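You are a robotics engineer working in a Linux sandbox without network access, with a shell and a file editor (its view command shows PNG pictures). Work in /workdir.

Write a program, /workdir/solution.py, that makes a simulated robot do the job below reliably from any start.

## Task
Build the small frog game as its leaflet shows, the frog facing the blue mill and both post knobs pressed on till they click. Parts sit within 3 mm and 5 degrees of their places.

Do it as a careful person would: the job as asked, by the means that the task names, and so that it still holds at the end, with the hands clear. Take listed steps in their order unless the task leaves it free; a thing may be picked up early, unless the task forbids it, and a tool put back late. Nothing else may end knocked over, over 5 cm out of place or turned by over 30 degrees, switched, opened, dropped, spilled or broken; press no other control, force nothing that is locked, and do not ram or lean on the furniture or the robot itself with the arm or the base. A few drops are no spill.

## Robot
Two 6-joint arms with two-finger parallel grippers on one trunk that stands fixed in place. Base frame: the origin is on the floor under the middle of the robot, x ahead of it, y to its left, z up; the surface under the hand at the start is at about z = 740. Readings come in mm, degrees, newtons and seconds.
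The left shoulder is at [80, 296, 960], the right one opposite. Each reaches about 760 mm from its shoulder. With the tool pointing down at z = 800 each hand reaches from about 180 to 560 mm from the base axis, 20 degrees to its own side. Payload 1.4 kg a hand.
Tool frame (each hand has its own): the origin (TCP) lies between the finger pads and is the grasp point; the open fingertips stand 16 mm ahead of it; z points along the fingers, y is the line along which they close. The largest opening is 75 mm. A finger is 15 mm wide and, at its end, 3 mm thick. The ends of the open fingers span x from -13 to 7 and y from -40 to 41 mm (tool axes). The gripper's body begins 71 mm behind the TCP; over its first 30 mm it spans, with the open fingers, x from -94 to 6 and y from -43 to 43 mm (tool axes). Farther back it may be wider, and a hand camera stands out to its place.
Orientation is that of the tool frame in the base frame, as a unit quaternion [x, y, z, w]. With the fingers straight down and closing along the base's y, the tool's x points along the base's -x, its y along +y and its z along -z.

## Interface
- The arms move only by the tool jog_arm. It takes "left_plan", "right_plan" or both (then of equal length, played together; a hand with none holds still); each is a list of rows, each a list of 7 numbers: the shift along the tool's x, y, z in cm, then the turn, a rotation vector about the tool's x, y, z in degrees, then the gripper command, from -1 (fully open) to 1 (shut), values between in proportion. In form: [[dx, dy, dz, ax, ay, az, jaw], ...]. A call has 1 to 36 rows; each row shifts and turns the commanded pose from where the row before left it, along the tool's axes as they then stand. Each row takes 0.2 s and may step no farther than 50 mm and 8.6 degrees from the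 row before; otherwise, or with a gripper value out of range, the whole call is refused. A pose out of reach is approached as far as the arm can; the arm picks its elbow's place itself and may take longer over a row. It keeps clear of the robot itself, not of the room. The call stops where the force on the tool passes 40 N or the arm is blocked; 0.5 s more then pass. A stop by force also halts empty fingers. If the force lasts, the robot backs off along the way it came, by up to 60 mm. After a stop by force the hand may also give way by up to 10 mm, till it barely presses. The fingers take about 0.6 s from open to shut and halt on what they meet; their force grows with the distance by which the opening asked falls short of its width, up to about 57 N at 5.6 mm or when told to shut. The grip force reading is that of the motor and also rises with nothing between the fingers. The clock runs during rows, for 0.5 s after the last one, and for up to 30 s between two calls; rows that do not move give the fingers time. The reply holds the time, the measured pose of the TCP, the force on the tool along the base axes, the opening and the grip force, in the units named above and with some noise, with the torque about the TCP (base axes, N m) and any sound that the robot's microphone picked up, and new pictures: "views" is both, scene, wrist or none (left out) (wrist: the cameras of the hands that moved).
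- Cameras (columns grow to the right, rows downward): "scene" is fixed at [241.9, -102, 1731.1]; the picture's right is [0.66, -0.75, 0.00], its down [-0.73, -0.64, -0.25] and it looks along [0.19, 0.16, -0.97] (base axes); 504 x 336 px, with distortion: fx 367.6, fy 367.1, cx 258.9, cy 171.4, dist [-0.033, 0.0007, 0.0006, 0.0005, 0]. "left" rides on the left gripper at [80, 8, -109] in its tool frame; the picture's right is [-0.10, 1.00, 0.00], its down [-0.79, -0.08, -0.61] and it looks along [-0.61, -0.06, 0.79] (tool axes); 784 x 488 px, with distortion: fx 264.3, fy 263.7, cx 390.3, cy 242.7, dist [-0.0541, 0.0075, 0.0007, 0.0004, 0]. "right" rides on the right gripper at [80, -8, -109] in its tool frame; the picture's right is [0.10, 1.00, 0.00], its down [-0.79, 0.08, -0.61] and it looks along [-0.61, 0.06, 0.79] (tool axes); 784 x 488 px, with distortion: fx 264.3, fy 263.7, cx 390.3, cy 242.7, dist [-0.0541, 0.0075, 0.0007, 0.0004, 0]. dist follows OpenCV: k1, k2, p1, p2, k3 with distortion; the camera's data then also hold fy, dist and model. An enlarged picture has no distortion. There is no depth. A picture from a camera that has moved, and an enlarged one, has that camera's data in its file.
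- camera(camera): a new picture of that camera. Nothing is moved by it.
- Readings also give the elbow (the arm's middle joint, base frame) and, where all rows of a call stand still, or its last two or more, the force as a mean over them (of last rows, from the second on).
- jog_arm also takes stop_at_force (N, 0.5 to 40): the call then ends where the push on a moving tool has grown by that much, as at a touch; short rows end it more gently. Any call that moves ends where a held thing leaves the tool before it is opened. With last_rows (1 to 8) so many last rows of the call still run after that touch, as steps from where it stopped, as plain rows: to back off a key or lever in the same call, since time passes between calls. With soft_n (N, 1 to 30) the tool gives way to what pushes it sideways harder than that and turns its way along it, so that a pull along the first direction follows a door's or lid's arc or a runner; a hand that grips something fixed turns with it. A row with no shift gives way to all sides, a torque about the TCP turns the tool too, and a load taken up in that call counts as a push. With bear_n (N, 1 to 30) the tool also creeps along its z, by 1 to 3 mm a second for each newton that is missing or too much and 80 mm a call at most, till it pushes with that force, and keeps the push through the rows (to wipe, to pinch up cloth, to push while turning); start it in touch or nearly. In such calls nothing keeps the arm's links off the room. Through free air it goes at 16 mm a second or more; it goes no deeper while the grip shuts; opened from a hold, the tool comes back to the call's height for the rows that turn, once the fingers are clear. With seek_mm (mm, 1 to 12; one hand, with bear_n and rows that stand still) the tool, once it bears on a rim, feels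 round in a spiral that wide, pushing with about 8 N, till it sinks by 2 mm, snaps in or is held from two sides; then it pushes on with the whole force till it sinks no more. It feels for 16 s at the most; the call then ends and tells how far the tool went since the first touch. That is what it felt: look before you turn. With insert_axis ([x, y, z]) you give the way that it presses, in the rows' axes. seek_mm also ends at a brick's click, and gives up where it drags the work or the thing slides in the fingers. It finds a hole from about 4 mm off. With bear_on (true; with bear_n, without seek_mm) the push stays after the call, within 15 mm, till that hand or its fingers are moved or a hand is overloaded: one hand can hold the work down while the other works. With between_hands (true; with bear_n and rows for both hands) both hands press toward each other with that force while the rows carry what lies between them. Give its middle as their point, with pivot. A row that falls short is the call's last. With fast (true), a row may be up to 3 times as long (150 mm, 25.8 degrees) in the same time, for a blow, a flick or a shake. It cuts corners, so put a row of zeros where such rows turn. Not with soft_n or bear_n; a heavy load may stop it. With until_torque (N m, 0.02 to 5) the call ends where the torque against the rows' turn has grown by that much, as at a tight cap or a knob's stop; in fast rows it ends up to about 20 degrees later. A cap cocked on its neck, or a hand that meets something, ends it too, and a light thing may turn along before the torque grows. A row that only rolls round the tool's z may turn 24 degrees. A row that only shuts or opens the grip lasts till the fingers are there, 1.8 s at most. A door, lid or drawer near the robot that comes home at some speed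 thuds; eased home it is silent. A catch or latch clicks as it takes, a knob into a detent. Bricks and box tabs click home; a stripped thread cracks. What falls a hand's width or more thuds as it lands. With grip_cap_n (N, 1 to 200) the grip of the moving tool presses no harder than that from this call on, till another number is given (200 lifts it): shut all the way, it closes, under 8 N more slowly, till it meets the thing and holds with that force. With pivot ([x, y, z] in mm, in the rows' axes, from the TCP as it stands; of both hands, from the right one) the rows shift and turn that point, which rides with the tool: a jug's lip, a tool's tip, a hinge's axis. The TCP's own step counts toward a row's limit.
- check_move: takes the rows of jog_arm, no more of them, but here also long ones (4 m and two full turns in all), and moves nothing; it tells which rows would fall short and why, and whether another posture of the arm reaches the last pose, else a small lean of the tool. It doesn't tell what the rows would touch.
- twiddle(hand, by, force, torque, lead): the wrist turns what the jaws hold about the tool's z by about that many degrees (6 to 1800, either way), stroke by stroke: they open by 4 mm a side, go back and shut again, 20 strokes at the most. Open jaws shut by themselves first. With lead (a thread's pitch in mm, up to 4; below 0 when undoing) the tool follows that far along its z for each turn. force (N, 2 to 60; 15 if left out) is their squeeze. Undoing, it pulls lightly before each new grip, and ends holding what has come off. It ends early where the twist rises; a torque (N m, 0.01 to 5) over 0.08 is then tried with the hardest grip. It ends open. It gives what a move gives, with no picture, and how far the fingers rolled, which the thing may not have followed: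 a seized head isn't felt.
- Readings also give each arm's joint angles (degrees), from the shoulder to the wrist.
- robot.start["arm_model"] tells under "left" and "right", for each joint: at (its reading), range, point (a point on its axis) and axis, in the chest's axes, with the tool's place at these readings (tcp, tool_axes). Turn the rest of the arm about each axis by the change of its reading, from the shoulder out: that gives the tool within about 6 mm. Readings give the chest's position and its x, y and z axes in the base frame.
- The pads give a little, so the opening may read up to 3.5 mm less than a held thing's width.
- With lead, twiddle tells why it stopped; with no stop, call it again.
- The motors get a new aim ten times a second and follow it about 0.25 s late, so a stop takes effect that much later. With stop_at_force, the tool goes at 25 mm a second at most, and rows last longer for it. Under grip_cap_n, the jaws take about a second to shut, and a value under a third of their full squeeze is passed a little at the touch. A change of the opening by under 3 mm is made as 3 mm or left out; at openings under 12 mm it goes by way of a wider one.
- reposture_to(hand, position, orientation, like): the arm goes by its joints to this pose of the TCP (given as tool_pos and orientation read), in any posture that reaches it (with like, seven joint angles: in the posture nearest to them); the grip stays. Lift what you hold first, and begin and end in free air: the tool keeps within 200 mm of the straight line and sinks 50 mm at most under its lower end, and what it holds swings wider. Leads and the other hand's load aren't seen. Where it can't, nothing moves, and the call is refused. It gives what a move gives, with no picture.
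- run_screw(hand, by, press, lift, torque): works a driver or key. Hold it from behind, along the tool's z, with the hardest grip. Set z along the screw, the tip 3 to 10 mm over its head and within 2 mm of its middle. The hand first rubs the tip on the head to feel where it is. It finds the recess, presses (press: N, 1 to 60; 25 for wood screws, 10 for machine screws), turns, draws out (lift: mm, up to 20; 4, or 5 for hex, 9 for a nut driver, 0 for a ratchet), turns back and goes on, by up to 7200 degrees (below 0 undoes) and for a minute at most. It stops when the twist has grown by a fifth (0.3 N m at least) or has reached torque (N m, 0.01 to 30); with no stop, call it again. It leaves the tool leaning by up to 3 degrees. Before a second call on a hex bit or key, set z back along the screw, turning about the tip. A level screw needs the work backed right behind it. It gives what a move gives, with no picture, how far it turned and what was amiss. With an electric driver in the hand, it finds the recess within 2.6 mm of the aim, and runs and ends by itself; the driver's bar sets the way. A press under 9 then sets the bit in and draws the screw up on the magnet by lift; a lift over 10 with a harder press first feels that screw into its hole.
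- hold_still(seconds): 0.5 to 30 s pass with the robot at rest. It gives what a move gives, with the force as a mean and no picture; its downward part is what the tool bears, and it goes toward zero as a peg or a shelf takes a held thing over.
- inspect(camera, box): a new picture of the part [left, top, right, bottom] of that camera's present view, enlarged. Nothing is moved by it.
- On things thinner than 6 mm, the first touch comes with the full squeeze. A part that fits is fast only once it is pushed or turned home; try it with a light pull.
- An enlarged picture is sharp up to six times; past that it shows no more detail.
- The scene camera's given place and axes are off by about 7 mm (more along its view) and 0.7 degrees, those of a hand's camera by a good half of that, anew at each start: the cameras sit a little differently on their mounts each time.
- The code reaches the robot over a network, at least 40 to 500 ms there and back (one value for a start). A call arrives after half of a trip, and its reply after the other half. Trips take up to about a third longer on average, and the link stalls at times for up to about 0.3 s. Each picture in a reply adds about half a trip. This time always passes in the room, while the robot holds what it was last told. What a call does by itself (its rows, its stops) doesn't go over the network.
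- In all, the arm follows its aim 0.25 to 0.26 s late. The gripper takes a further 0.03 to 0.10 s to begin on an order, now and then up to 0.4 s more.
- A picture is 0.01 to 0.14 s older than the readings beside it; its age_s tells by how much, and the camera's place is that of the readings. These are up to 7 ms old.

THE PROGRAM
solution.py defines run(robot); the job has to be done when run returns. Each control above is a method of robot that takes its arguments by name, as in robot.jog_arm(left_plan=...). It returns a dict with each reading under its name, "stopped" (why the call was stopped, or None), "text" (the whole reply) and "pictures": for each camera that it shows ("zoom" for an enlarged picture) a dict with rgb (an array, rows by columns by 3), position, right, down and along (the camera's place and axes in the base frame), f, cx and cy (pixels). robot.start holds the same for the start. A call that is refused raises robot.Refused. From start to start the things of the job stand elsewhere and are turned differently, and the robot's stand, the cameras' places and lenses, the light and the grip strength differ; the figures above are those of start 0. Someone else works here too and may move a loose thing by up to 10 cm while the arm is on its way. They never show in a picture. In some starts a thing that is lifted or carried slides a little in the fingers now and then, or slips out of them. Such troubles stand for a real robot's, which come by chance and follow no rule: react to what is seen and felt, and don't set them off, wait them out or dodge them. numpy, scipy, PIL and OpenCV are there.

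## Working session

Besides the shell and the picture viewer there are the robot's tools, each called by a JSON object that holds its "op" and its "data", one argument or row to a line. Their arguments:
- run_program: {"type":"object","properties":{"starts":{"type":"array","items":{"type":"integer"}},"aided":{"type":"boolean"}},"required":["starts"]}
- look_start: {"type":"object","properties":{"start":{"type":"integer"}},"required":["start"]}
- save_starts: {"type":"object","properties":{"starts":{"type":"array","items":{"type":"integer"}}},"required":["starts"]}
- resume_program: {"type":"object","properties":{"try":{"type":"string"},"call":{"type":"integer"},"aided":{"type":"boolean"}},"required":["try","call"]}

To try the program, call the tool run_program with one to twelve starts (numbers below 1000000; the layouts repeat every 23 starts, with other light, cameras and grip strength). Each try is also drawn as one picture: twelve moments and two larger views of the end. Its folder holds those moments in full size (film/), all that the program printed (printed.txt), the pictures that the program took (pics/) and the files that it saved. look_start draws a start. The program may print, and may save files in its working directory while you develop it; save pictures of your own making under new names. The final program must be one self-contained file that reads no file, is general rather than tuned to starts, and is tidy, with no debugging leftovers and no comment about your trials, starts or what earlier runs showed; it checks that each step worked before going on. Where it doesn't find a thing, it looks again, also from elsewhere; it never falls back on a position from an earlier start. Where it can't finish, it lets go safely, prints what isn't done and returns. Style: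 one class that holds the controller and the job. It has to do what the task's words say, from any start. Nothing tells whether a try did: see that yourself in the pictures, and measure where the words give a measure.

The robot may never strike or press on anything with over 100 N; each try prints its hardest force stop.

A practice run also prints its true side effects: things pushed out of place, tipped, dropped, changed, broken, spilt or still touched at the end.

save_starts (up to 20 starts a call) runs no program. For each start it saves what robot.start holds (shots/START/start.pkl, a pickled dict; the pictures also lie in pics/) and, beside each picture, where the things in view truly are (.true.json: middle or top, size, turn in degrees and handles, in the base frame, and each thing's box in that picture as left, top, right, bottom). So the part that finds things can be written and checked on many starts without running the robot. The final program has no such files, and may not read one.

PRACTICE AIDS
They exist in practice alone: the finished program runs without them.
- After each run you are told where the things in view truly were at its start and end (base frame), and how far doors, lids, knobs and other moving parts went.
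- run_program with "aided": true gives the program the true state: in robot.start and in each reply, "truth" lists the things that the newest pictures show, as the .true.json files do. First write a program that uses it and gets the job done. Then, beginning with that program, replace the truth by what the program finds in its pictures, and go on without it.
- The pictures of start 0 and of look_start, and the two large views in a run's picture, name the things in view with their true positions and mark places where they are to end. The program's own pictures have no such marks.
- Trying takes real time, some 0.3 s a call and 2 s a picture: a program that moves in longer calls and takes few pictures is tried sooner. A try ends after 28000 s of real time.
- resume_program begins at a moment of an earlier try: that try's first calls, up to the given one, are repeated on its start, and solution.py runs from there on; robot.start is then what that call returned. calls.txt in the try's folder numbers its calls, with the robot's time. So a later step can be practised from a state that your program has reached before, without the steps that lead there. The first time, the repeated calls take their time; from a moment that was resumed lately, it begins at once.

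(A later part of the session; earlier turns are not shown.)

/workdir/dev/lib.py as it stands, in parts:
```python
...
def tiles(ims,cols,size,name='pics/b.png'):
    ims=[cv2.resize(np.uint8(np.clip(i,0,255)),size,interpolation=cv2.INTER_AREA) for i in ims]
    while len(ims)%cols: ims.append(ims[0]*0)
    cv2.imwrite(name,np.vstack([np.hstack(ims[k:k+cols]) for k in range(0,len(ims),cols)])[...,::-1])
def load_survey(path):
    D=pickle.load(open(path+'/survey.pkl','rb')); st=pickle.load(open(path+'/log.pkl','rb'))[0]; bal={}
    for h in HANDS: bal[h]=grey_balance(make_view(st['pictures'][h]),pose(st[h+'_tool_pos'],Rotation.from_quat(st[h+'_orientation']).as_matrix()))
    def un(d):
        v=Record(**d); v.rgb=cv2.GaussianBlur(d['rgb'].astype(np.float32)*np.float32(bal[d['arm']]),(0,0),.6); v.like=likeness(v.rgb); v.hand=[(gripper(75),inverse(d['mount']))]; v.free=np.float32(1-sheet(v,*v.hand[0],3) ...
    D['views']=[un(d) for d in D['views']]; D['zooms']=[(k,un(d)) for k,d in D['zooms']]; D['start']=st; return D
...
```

```bash
cd /workdir && cat dev/lib.py dev/e4.py dev/fake.py dev/lay.py tab.py dev/t15.py dev/t16.py dev/t17.py; python3 dev/lay.py; cat shots/0/pics/000_scene.true.json | head -c 5000; ls runs runs/014_start11
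```

```text
import sys,glob,pickle,json,time,os
os.chdir('/workdir'); sys.path.insert(0,'/workdir')
for f in sorted(glob.glob('src/*.py')):
    if not os.path.basename(f)[0]>'g': exec(compile(open(f).read(),f,'exec'))
if glob.glob('src/h*.py'): exec(compile('\n\n'.join(open(f).read() for f in sorted(glob.glob('src/[g-z]*.py'))),'robot','exec'))
np.set_printoptions(precision=2, suppress=True, linewidth=190)
def overlay(view,items,hand=[]):
    im=np.clip(view.rgb,0,255).astype(np.uint8).copy()
    for m,at in items:
        l=visible_outline(view,m,at,[(a,b) for a,b in items if b is not at]+hand,1500); u=project(view,l.points)
        for (x,y),k in zip(u,l.kind): cv2.circle(im,(int(x*16),int(y*16)),8,[(0,255,255),(255,255,255),(255,128,255)][k],-1,cv2.LINE_AA,4)
    return im
def tiles(ims,cols,size,name='pics/b.png'):
    ims=[cv2.resize(np.uint8(np.clip(i,0,255)),size,interpolation=cv2.INTER_AREA) for i in ims]
    while len(ims)%cols: ims.append(ims[0]*0)
    cv2.imwrite(name,np.vstack([np.hstack(ims[k:k+cols]) for k in range(0,len(ims),cols)])[...,::-1])
def load_survey(path):
    D=pickle.load(open(path+'/survey.pkl','rb')); st=pickle.load(open(path+'/log.pkl','rb'))[0]; bal={}
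    for h in HANDS: bal[h]=grey_balance(make_view(st['pictures'][h]),pose(st[h+'_tool_pos'],Rotation.from_quat(st[h+'_orientation']).as_matrix()))
    def un(d):
        v=Record(**d); v.rgb=cv2.GaussianBlur(d['rgb'].astype(np.float32)*np.float32(bal[d['arm']]),(0,0),.6); v.like=likeness(v.rgb); v.hand=[(gripper(75),inverse(d['mount']))]; v.free=np.float32(1-sheet(v,*v.hand[0],3)); return v
    D['views']=[un(d) for d in D['views']]; D['zooms']=[(k,un(d)) for k,d in D['zooms']]; D['start']=st; return D
PAL=np.array([(0,255,0),(255,0,0),(255,255,0),(0,0,255),(255,255,255),(110,60,20)])
import pickle, time
np.set_printoptions(precision=2,suppress=True,linewidth=200)
class Logged:
    def __init__(s,r): s.r=r; s.start=r.start; s.Refused=r.Refused; s.log=[]; s.truth={}
    def __getattr__(s,name):
        def call(**k):
            out=getattr(s.r,name)(**k); s.log.append((name,k,dict(out))); return out
        return call
def run(robot):
    L=Logged(robot); g=FrogGame(L); t=time.process_time()
    try:
        views=g.survey()
        print('survey',len(views),len(g.sightings),g.reply['clock'],time.process_time()-t,g.base_places,g.misfit)
        for a in g.arms.values(): print(a.errors,offset(a.told_mount,a.mount))
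        T={}
        for n,k,o in [(0,0,robot.start)]+L.log:
            for x in o.get('truth') or []: T[x['name'],tuple(np.round(np.array(x['centre'])/8))]=x
        b=[x for x in T.values() if 'base' in x['name']][-1]; M=g.base.pose@inverse(pose([*b['centre'][:2],740],turn(b['yaw']*Z)))
        small=[x for x in T.values() if any(k in x['name'] for k in('brass frog','mill','yellow','knob'))]
        pts=carry(M,[x['centre'] for x in small]); Z_=[]
        for arm,q in g.tour(pts,2):
            g.see(arm)
            for k in np.flatnonzero(q>.15): Z_.append((k,g.zoom(arm,pts[k],48)))
        def pack(v): return {**{k:x for k,x in vars(v).items() if k not in('like','arm','hand','rgb','free')},'arm':v.arm.name,'rgb':v.raw,'mount':g.mount(v.arm)}
        pickle.dump(dict(views=[pack(v) for v in views],zooms=[(k,pack(v)) for k,v in Z_],truth=list(T.values()),small=small,M=M,base=g.base.pose,errors={h:a.errors for h,a in g.arms.items()}),open('survey.pkl','wb'))
        print('done',len(Z_),g.reply['clock'],time.process_time()-t)
    finally: pickle.dump((robot.start,[(n,k,{a:b for a,b in o.items() if a!='pictures'}) for n,k,o in L.log]),open('log.pkl','wb'))
_mv=make_view
def make_view(p,b=np.ones(3)):
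    v=_mv(p,b); v.raw=p['rgb']; return v
import pickle,time,sys
exec(open('/workdir/solution.py').read())
class Fake:
    class Refused(Exception): pass
    def __init__(s,st):
        s.start=pickle.load(open(f'/workdir/shots/{st}/start.pkl','rb')); s.P={h:pose(s.start[h+'_tool_pos'],Rotation.from_quat(s.start[h+'_orientation']).as_matrix()) for h in HANDS}; s.gap=dict(left=75.1,right=75.1); s.t=0
        s.M={h:inverse(s.P[h])@make_view(s.start['pictures'][h]).camera for h in HANDS}
    def rep(s):
        o=dict(s.start,stopped=None,text='',clock=s.t)
        for h in HANDS: o[h+'_tool_pos']=s.P[h][:3,3].copy(); o[h+'_orientation']=Rotation.from_matrix(s.P[h][:3,:3]).as_quat(); o[h+'_finger_gap']=s.gap[h]
        return o
    def jog_arm(s,**k):
        for h in HANDS:
            for r in k.get(h+'_plan',[]):
                assert norm(r[:3])<=5 and norm(r[3:6])<=8.6; s.P[h]=s.P[h]@pose(np.array(r[:3])*10,turn(r[3:6])); s.gap[h]=(1-r[6])/2*75.1; s.t+=.2
        s.t+=.7; return s.rep()
    def reposture_to(s,**k): return s.rep()
    def camera(s,camera):
        C=s.P[camera]@s.M[camera]; return dict(pictures={camera:dict(s.start['pictures'][camera],position=C[:3,3],right=C[:3,0],down=C[:3,1],along=C[:3,2])})
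    def inspect(s,camera,box): return dict(pictures=dict(zoom=s.camera(camera)['pictures'][camera]))
if __name__=='__main__':
    t=time.time(); g=FrogGame(Fake(0))
    g.find_base=lambda v: pose((455,20,740),turn(-90*Z))
    V=g.survey(); print(len(V),g.reply['clock'],time.time()-t)
    for v in V: print(v.arm.name,v.joints.round(),v.camera[:3,3].round())
import sys; sys.path.insert(0,'.')
from tab import *
for s in range(23):
    T=truth(s); o=[]
    for t in sorted(T,key=lambda t:t['name']):
        n=t['name']
        if any(k in n for k in('piston','follower')): continue
        o.append(f"{n[:7]}({int(t['centre'][0])},{int(t['centre'][1])},{int(t['yaw'])}"+(f",t{int(t['tilt'])}" if t['tilt'] and t['tilt']>3 else '')+')')
    print(s,' '.join(o))
print(truth(0)[0], [t['name'] for t in truth(0)])
import json,glob,pickle,sys
def truth(s):
    out=[]
    for c in ['scene','right','left']:
        for t in json.load(open(f'shots/{s}/pics/000_{c}.true.json'))['things']:
            if not any(o['name']==t['name'] and o['centre']==t['centre'] for o in out): out.append(t)
    return out
if __name__=='__main__':
  for s in range(int(sys.argv[1]),int(sys.argv[2])):
    d=pickle.load(open(f'shots/{s}/start.pkl','rb'))
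    print('==',s,'cam',d['pictures']['scene']['position'],d['pictures']['scene']['f'],d['left_tool_pos'],d['right_tool_pos'], d['arm_model']['left']['point'][0])
    for t in sorted(truth(s),key=lambda t:t['name']):
        if 'piston' in t['name'] or 'follower' in t['name']: continue
        print('  ',t['name'][:16].ljust(16),[int(x) for x in t['centre']],[int(x) for x in t['size']],int(t['yaw']),t['tilt'],t['foot_top_z'], {k:v for k,v in t.items() if k not in('name','centre','size','yaw','tilt','foot_top_z','box')} or '')
exec(open('dev/lib.py').read())
rows=[]
for s in range(40):
    d=pickle.load(open(f'shots/{s}/start.pkl','rb'))
    for h in HANDS:
        v=make_view(d['pictures'][h]); tool=pose(d[h+'_tool_pos'],Rotation.from_quat(d[h+'_orientation']).as_matrix())
        mk=cv2.erode(sheet(v,shape(fingers(75,FINGER[:3])),inverse(v.camera)@tool),np.ones((25,25),np.uint8))>0
        lg=np.log(v.rgb+5); ch=np.stack([lg[...,0]-lg[...,1],lg[...,2]-lg[...,1]],-1); f=np.median(ch[mk],0); o=[*f,np.median(v.rgb[mk])]
        T=json.load(open(f'shots/{s}/pics/000_{h}.true.json'))['things']
        for name,c in(('base',GREEN),('base',RED),('yellow',YELLOW),('brass frog',YELLOW),('mill',BLUE),('lettered',None),('peg holder',None)):
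            px=[]
            for t in T:
                if name in t['name'] and 'box' in t:
                    l,tp,r,b=t['box']; sub=np.zeros(mk.shape,bool)
                    if c is None: sub[(tp+b)//2-3:(tp+b)//2+4,(l+r)//2-3:(l+r)//2+4]=True; sub&=v.rgb.max(-1)>75
                    else: sub[max(tp,0):b,max(l,0):r]=True; sub&=cv2.erode(np.uint8(likeness(v.rgb)[...,c]>.3),np.ones((3,3),np.uint8))>0
                    px.append(ch[sub])
            px=np.vstack(px) if px else []; o+=list(np.median(px,0)) if len(px)>25 else [np.nan]*2
        rows.append(o)
R=np.array(rows); print('finger',np.percentile(R[:,:3],[0,50,100],axis=0).T.ravel())
for k,n in enumerate('green red yellow brass blue cream holder'.split()):
    x=R[:,3+2*k:5+2*k]; ok=~np.isnan(x[:,0]); print(n,ok.sum(),'raw',np.percentile(x[ok],[5,50,95],axis=0).T.ravel(),'bal',np.percentile((x-R[:,:2])[ok],[5,50,95],axis=0).T.ravel())
exec(open('dev/lib.py').read())
ims=[]
for s in range(40):
    d=pickle.load(open(f'shots/{s}/start.pkl','rb')); h='left'
    v=make_view(d['pictures'][h]); tool=pose(d[h+'_tool_pos'],Rotation.from_quat(d[h+'_orientation']).as_matrix())
    v=make_view(d['pictures'][h],grey_balance(v,tool)); ims.append(v.rgb[20:250,120:560])
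tiles(ims,8,(176,92))
exec(open('dev/lib.py').read())
ims=[]
for st in(11,12):
    D=load_survey(f'runs/014_start{st}'); V=D['views']; G=table_grid(3.)
    for v in V: v.free=v.free*(1-sheet(v,KIT['base'],inverse(v.camera)@D['base'],2))
    a=np.stack([votes(V,[np.ascontiguousarray(v.rgb[...,c]) for v in V],G+15*Z)[0] for c in range(3)],-1)
    b=np.stack([votes(V,[np.ascontiguousarray(v.like[...,c]) for v in V],G+15*Z)[0] for c in range(6)],-1)@PAL
    ims+=[a[::-1,::-1],b[::-1,::-1]]
tiles(ims,2,(720,428))
0 blue mi(301,-242,-146) board h(447,263,7) brass f(477,-213,-116,t37) lettere(442,301,7) peg hol(449,-151,-83) post kn(584,109,119) post kn(355,161,141) sloping(452,225,7) sloping(447,263,7) small f(455,20,-90) top rai(298,69,-87) yellow (335,41,122,t90) yellow (617,-80,89) yellow (593,33,-24)
1 blue mi(510,-351,38) brass f(308,-13,-76) lettere(445,147,9) peg hol(415,-260,-90) post kn(504,253,42) post kn(595,32,137) sloping(457,72,9) sloping(451,109,9) small f(455,-80,-90) top rai(316,-44,-83) yellow (431,-336,-166) yellow (647,-306,126) yellow (371,-356,-135)
2 blue mi(531,-267,-105) board h(418,240,-5) brass f(382,-233,20,t36) frog ga(710,-3,-93) lettere(421,278,-5) peg hol(365,-160,-90) post kn(468,330,112) post kn(232,175,-18) sloping(415,202,-5) sloping(418,240,-5) small f(399,40,-90) top rai(260,16,-91) yellow (217,-116,-101) yellow (461,-224,45) yellow (453,-105,-83,t60)
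3 blue mi(392,-312,-128) brass f(473,-264,-93,t37) lettere(425,252,14) peg hol(429,-210,-89) post kn(297,131,-172) post kn(578,172,-64) sloping(444,178,14) sloping(435,215,14) small f(476,-19,88) top rai(283,-11,-88) yellow (273,-290,-71) yellow (586,-271,97) yellow (335,-96,-57)
4 blue mi(568,-291,-64) board h(442,195,-5) brass f(272,-111,-72) lettere(445,233,-5) peg hol(415,-210,-90) post kn(319,308,-100) post kn(620,202,24) sloping(438,158,-5) sloping(442,195,-5) small f(470,-27,-95) top rai(283,-42,-88) yellow (607,-198,123) yellow (451,-289,-16) yellow (427,-250,-179)
5 blue mi(542,-355,99) brass f(451,-329,-26) lettere(438,174,-1) peg hol(415,-260,-90) post kn(569,282,-131) post kn(316,94,101) sloping(437,98,-1) sloping(437,136,-1) small f(467,-92,-96) top rai(298,-87,-95) yellow (294,-351,12) yellow (353,-337,123) yellow (274,-268,-114)
6 blue mi(389,-223,103) board h(541,307,-25) brass f(310,-201,63) lettere(557,341,-25) peg hol(415,-110,-90) post kn(289,306,91) post kn(342,290,65) sloping(526,272,-25) sloping(541,307,-25) small f(446,58,-94) top rai(312,70,-90) yellow (275,-47,-55) yellow (456,-166,30) yellow (603,81,-132)
7 blue mi(503,-264,60) brass f(393,-160,-88) lettere(436,267,-13) peg hol(394,-160,-88) post kn(232,256,-155) post kn(309,284,32) sloping(420,193,-13) sloping(428,230,-13) small f(403,26,-94) top rai(253,75,-90) yellow (254,24,67) yellow (228,-122,-122) yellow (499,-130,167)
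8 blue mi(658,-234,152) board h(519,162,6) brass f(640,-317,-178) lettere(515,200,6) peg hol(399,-264,-91) post kn(384,246,125) post kn(384,79,62) sloping(523,125,6) sloping(519,162,6) small f(467,-70,-95) top rai(323,-38,96) yellow (464,-333,1) yellow (599,-251,-112) yellow (482,-209,-89,t60)
9 blue mi(577,-192,161) board h(395,274,-24) brass f(547,83,86) lettere(410,309,-24) peg hol(365,-110,-90) post kn(247,278,173) post kn(214,84,168) sloping(379,240,-24) sloping(395,274,-24) small f(405,70,-90) top rai(265,65,-89) yellow (285,115,-92) yellow (225,185,-59) yellow (229,-48,60)
10 blue mi(607,-268,-114) board h(483,80,-16) brass f(280,-380,0) lettere(493,117,-16) peg hol(432,-303,-91) post kn(342,60,132) post kn(378,205,-3) sloping(472,44,-16) sloping(483,80,-16) small f(451,-151,180) top rai(303,-130,-92) yellow (550,-356,-119) yellow (266,-296,-74) yellow (390,-406,-134)
11 blue mi(646,-91,-65) board h(553,235,-2) brass f(504,-232,14) lettere(554,273,-2) peg hol(465,-160,-90) post kn(324,-23,60) post kn(467,341,172) sloping(552,197,-2) sloping(553,235,-2) small f(505,20,-90) top rai(371,20,-92) yellow (432,-254,-83) yellow (316,-121,106) yellow (588,-135,7,t92)
12 blue mi(406,-365,95) board h(532,108,5) brass f(263,1,5,t111) lettere(528,146,5) peg hol(415,-260,-90) post kn(413,232,7) post kn(307,190,-138) sloping(535,70,5) sloping(532,108,5) small f(472,-83,-89) top rai(318,-60,-98) yellow (474,-341,-54) yellow (648,-308,-144) yellow (597,-254,34)
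13 blue mi(602,8,105) board h(500,210,5) brass f(443,-230,-100) lettere(496,248,5) peg hol(415,-145,-90) post kn(517,324,-25) post kn(431,312,17) sloping(503,172,5) sloping(500,210,5) small f(455,20,-90) top rai(310,51,-85) yellow (523,-189,-107,t17) yellow (606,-231,-144) yellow (354,-234,104)
14 blue mi(640,-27,160) board h(498,187,3) brass f(367,-255,40) lettere(496,225,3) post kn(476,278,-144) post kn(372,178,-57) sloping(500,149,3) sloping(498,187,3) small f(498,0,-89) top rai(369,24,89) yellow (509,-229,-135) yellow (446,-240,167) yellow (645,-245,52)
15 blue mi(607,-211,-131) board h(479,100,-8) brass f(420,-412,44) lettere(484,138,-8) peg hol(415,-310,-90) post kn(299,60,-28) post kn(366,82,33) sloping(474,62,-8) sloping(479,100,-8) small f(450,-111,-91) top rai(303,-148,-78) yellow (279,-251,28,t90) yellow (578,-346,-178) yellow (344,-389,167)
16 blue mi(570,-382,-122) brass f(407,-356,64) lettere(465,128,-6) peg hol(365,-260,-90) post kn(261,107,-8) post kn(494,202,58) sloping(457,52,-6) sloping(461,90,-6) small f(432,-98,176) top rai(267,-59,-93) yellow (216,-263,50,t90) yellow (226,-323,-161) yellow (520,-314,-145)
17 blue mi(613,-355,124) brass f(383,-346,101) lettere(442,116,-9) peg hol(415,-260,-90) post kn(396,267,60) post kn(586,89,-131) sloping(431,41,-9) sloping(437,78,-9) small f(466,-96,-1) top rai(305,-54,-83) yellow (281,-227,112) yellow (614,-203,-65) yellow (613,3,-62)
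18 blue mi(653,-218,-89) board h(545,228,17) brass f(553,-201,-124) lettere(534,265,17) peg hol(533,-140,-91) post kn(406,330,95) post kn(401,279,126) sloping(556,192,17) sloping(545,228,17) small f(555,20,-90) top rai(400,42,-90) yellow (434,36,-92,t90) yellow (416,-241,-113) yellow (702,-15,-155)
19 blue mi(601,163,104) brass f(306,7,131) lettere(484,249,-7) peg hol(415,-160,-90) post kn(307,276,-98) post kn(598,61,-169) sloping(475,173,-7) sloping(479,211,-7) small f(466,1,-93) top rai(312,10,-90) yellow (532,-231,-158) yellow (381,-245,-93) yellow (610,-23,-131)
20 blue mi(316,-354,-177) board h(449,158,4) brass f(421,-326,98) lettere(446,195,4) peg hol(465,-260,-90) post kn(335,134,-66) post kn(317,17,57) sloping(451,120,4) sloping(449,158,4) small f(505,-80,-90) top rai(362,-80,-90) yellow (374,-44,179,t23) yellow (647,-138,79) yellow (637,-186,-161)
21 blue mi(571,-265,-67) board h(399,205,-13) brass f(357,-282,-31,t36) frog ga(700,19,-97) lettere(408,242,-13) peg hol(365,-210,-90) post kn(239,189,58) post kn(263,254,-117) sloping(391,168,-13) sloping(399,205,-13) small f(451,-34,-80) top rai(298,0,-86) yellow (223,21,72) yellow (241,-38,176,t90) yellow (286,-273,-49)
22 blue mi(574,-336,107) board h(362,60,9) brass f(444,-407,-41) lettere(357,98,9) peg hol(415,-310,-90) post kn(530,145,156) post kn(590,-48,11) sloping(368,22,9) sloping(362,60,9) small f(455,-130,-90) top rai(293,-133,-96) yellow (329,-190,70,t90) yellow (581,-228,76) yellow (558,-405,65)
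{'name': 'small frog game base', 'centre': [455.0, 20.0, 818.0], 'size': [220.0, 190.0, 157.0], 'yaw': -90.0, 'tilt': 0, 'foot_top_z': [740.0, 897.0], 'box': [226, 106, 343, 210]} ['small frog game base', 'brass frog', 'blue mill', 'yellow bridge', 'sloping side board', 'yellow bridge', 'sloping side board', 'lettered back board', 'top rail', 'yellow sun', 'post knob', 'post knob', 'board holder', 'peg holder', 'piston wing nut', 'brass follower']
{"time_s": 0.0, "things": [{"name": "small frog game base", "centre": [455.0, 20.0, 818.0], "size": [220.0, 190.0, 157.0], "yaw": -90.0, "tilt": 0, "foot_top_z": [740.0, 897.0], "box": [226, 106, 343, 210]}, {"name": "brass frog", "centre": [477.0, -213.0, 765.0], "size": [51.0, 56.0, 48.0], "yaw": -116.0, "tilt": 37, "foot_top_z": [729.0, 801.0], "box": [343, 213, 363, 233]}, {"name": "blue mill", "centre": [301.0, -242.0, 753.0], "size": [54.0, 25.0, 25.0], "yaw": -146.0, "tilt": 0, "foot_top_z": [740.0, 765.0], "box": [312, 272, 325, 294]}, {"name": "yellow bridge", "centre": [335.0, 41.0, 763.0], "size": [46.0, 12.0, 40.0], "yaw": 122.0, "tilt": 90, "foot_top_z": [740.0, 786.0], "box": [238, 195, 246, 201]}, {"name": "sloping side board", "centre": [452.0, 225.0, 785.0], "size": [144.0, 8.0, 70.0], "yaw": 7.0, "tilt": 0, "foot_top_z": [750.0, 820.0], "box": [208, 96, 242, 147]}, {"name": "yellow bridge", "centre": [617.0, -80.0, 760.0], "size": [46.0, 12.0, 40.0], "yaw": 89.0, "tilt": 0, "foot_top_z": [740.0, 780.0], "box": [338, 145, 356, 160]}, {"name": "sloping side board", "centre": [447.0, 263.0, 785.0], "size": [144.0, 8.0, 70.0], "yaw": 7.0, "tilt": 0, "foot_top_z": [750.0, 820.0], "box": [197, 89, 231, 139]}, {"name": "lettered back board", "centre": [442.0, 301.0, 794.0], "size": [174.0, 8.0, 89.0], "yaw": 7.0, "tilt":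 0, "foot_top_z": [750.0, 839.0], "box": [183, 74, 223, 136]}, {"name": "top rail", "centre": [298.0, 69.0, 746.0], "size": [224.0, 24.0, 13.0], "yaw": -87.0, "tilt": 0, "foot_top_z": [740.0, 753.0], "box": [195, 175, 239, 212]}, {"name": "yellow sun", "centre": [593.0, 33.0, 766.0], "size": [40.0, 12.0, 53.0], "yaw": -24.0, "tilt": 0, "foot_top_z": [740.0, 793.0], "box": [304, 127, 318, 138]}, {"name": "post knob", "centre": [584.0, 109.0, 753.0], "size": [23.0, 23.0, 26.0], "yaw": 119.0, "tilt": 0, "foot_top_z": [740.0, 766.0], "box": [283, 116, 291, 125]}, {"name": "post knob", "centre": [355.0, 161.0, 753.0], "size": [23.0, 23.0, 26.0], "yaw": 141.0, "tilt": 0, "foot_top_z": [740.0, 766.0], "box": [214, 161, 222, 171]}, {"name": "board holder", "centre": [447.0, 263.0, 754.0], "size": [150.0, 104.0, 28.0], "yaw": 7.0, "tilt": 0, "foot_top_z": [740.0, 768.0], "box": [189, 94, 245, 151]}, {"name": "peg holder", "centre": [449.0, -151.0, 752.0], "size": [60.0, 230.0, 24.0], "yaw": -83.0, "tilt": 0, "foot_top_z": [740.0, 764.0], "box": [301, 176, 359, 258]}, {"name": "piston wing nut", "centre": [430.0, 570.0, 751.0], "size": [48.0, 24.0, 23.0], "yaw": -90.0, "tilt": 0, "foot_top_z": [740.0, 763.0]}, {"name": "brass follower", "centre": [340.0, 600.0, 745.0], "size": [42.0, 40.0, 10.0], "yaw": -90.0, "tilt": 0, "foot_top_z": [740.0, 750.0]}]}runs:
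002_start1
004_start0
005_start13
006_start22
007_start10
008_start10
009_start11
009_start12
010_start11
011_start0
011_start19
011_start5
012_start0
012_start5
013_start5
014_start11
014_start12

runs/014_start11:
calls.txt
film
film.png
log.pkl
pics
printed.txt
solution.py
survey.pkl
```

View /workdir/start0/pics/000_scene.png

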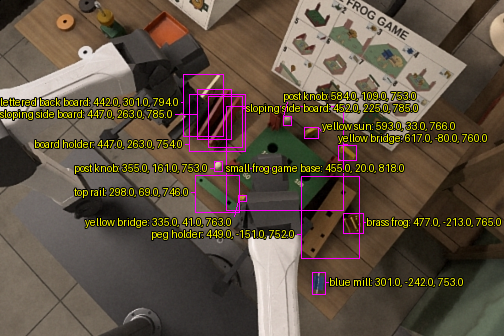

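```bash
cd /workdir && ls pics | head -100; ls runs/014_start11/pics | head -80
```

```text
a.png
b.png
c.png
000_left.json
000_left.png
000_right.json
000_right.png
000_scene.json
000_scene.png
003_left.json
003_left.png
004_zoom.json
004_zoom.png
008_right.json
008_right.png
009_zoom.json
009_zoom.png
013_left.json
013_left.png
015_left.json
015_left.png
018_left.json
018_left.png
020_left.json
020_left.png
023_left.json
023_left.png
026_left.json
026_left.png
028_left.json
028_left.png
031_left.json
031_left.png
035_right.json
035_right.png
038_right.json
038_right.png
040_right.json
040_right.png
043_right.json
043_right.png
046_right.json
046_right.png
048_right.json
048_right.png
051_right.json
051_right.png
053_right.json
053_right.png
054_zoom.json
054_zoom.png
055_zoom.json
055_zoom.png
056_zoom.json
056_zoom.png
057_zoom.json
057_zoom.png
058_zoom.json
058_zoom.png
059_zoom.json
059_zoom.png
062_left.json
062_left.png
063_zoom.json
063_zoom.png
064_zoom.json
064_zoom.png
065_zoom.json
065_zoom.png
066_zoom.json
066_zoom.png
067_zoom.json
067_zoom.png
068_zoom.json
068_zoom.png
070_left.json
070_left.png
071_zoom.json
071_zoom.png
072_zoom.json
072_zoom.png
075_left.json
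075_left.png
```

```bash
cd /workdir && export OMP_NUM_THREADS=1 && cat > dev/t18.py <<'E'
exec(open('dev/lib.py').read())
D=load_survey('runs/014_start11')
tiles([v.rgb for v in D['views'][:12]],3,(588,366),'pics/b.png')
print(len(D['views']),len(D['zooms']))
E
python3 dev/t18.py; cat runs/014_start11/printed.txt; head -c 1500 runs/014_start11/calls.txt
```

```text
15 16
survey 15 14 77.3 17.624257691 [array([498.87,  15.73, -90.16])] 46.67961263810716
[ 0.21  0.7   0.07  0.93  1.18 -3.91 -0.26 -0.23  1.21  0.47 -1.18  0.06 -0.04  1.   -1.01  0.1   0.13  0.01] [-1.66  0.74  2.48  0.21 -0.23  0.13]
[-0.19  0.62 -0.82  2.2   0.52 -2.97  0.26  0.23 -2.98 -0.06 -0.81 -0.05  0.28 -0.63 -1.62 -0.27  0.07 -0.13] [ 4.92  1.52 -5.59 -0.03 -0.07 -0.05]
done 16 93.2 20.755000796999997
1 0.8 s reposture_to
2 3.6 s jog_arm
3 3.6 s camera
4 3.8 s inspect
5 4.6 s reposture_to
6 7.5 s jog_arm
7 7.5 s camera
8 7.6 s inspect
9 9.8 s jog_arm
10 12.8 s jog_arm
11 12.9 s camera
12 17.4 s jog_arm
13 17.4 s camera
14 21.0 s jog_arm
15 21.0 s camera
16 25.2 s jog_arm
17 25.2 s camera
18 28.8 s jog_arm
19 28.9 s camera
20 35.6 s jog_arm
21 35.6 s camera
22 40.3 s jog_arm
23 40.4 s camera
24 43.4 s jog_arm
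25 43.5 s camera
26 49.7 s jog_arm
27 52.9 s jog_arm
28 52.9 s camera
29 57.0 s jog_arm
30 57.0 s camera
31 60.2 s jog_arm
32 60.3 s camera
33 64.1 s jog_arm
34 64.1 s camera
35 69.2 s jog_arm
36 69.2 s camera
37 73.7 s jog_arm
38 73.7 s camera
39 77.3 s jog_arm
40 77.3 s camera
41 81.0 s jog_arm
42 81.0 s camera
43 81.1 s inspect
44 81.2 s inspect
45 81.4 s inspect
46 81.5 s inspect
47 81.6 s inspect
48 81.7 s inspect
49 86.1 s jog_arm
50 86.1 s camera
51 86.2 s inspect
52 86.4 s inspect
53 86.5 s inspect
54 86.6 s inspect
55 86.7 s inspect
56 86.9 s inspect
57 90.0 s jog_arm
58 90.0 s camera
59 90.2 s inspect
60 90.3 s inspect
61 93.2 s jog_arm
62 93.2 s camera
63 93.3 s inspect
64 93.4 s inspect
```

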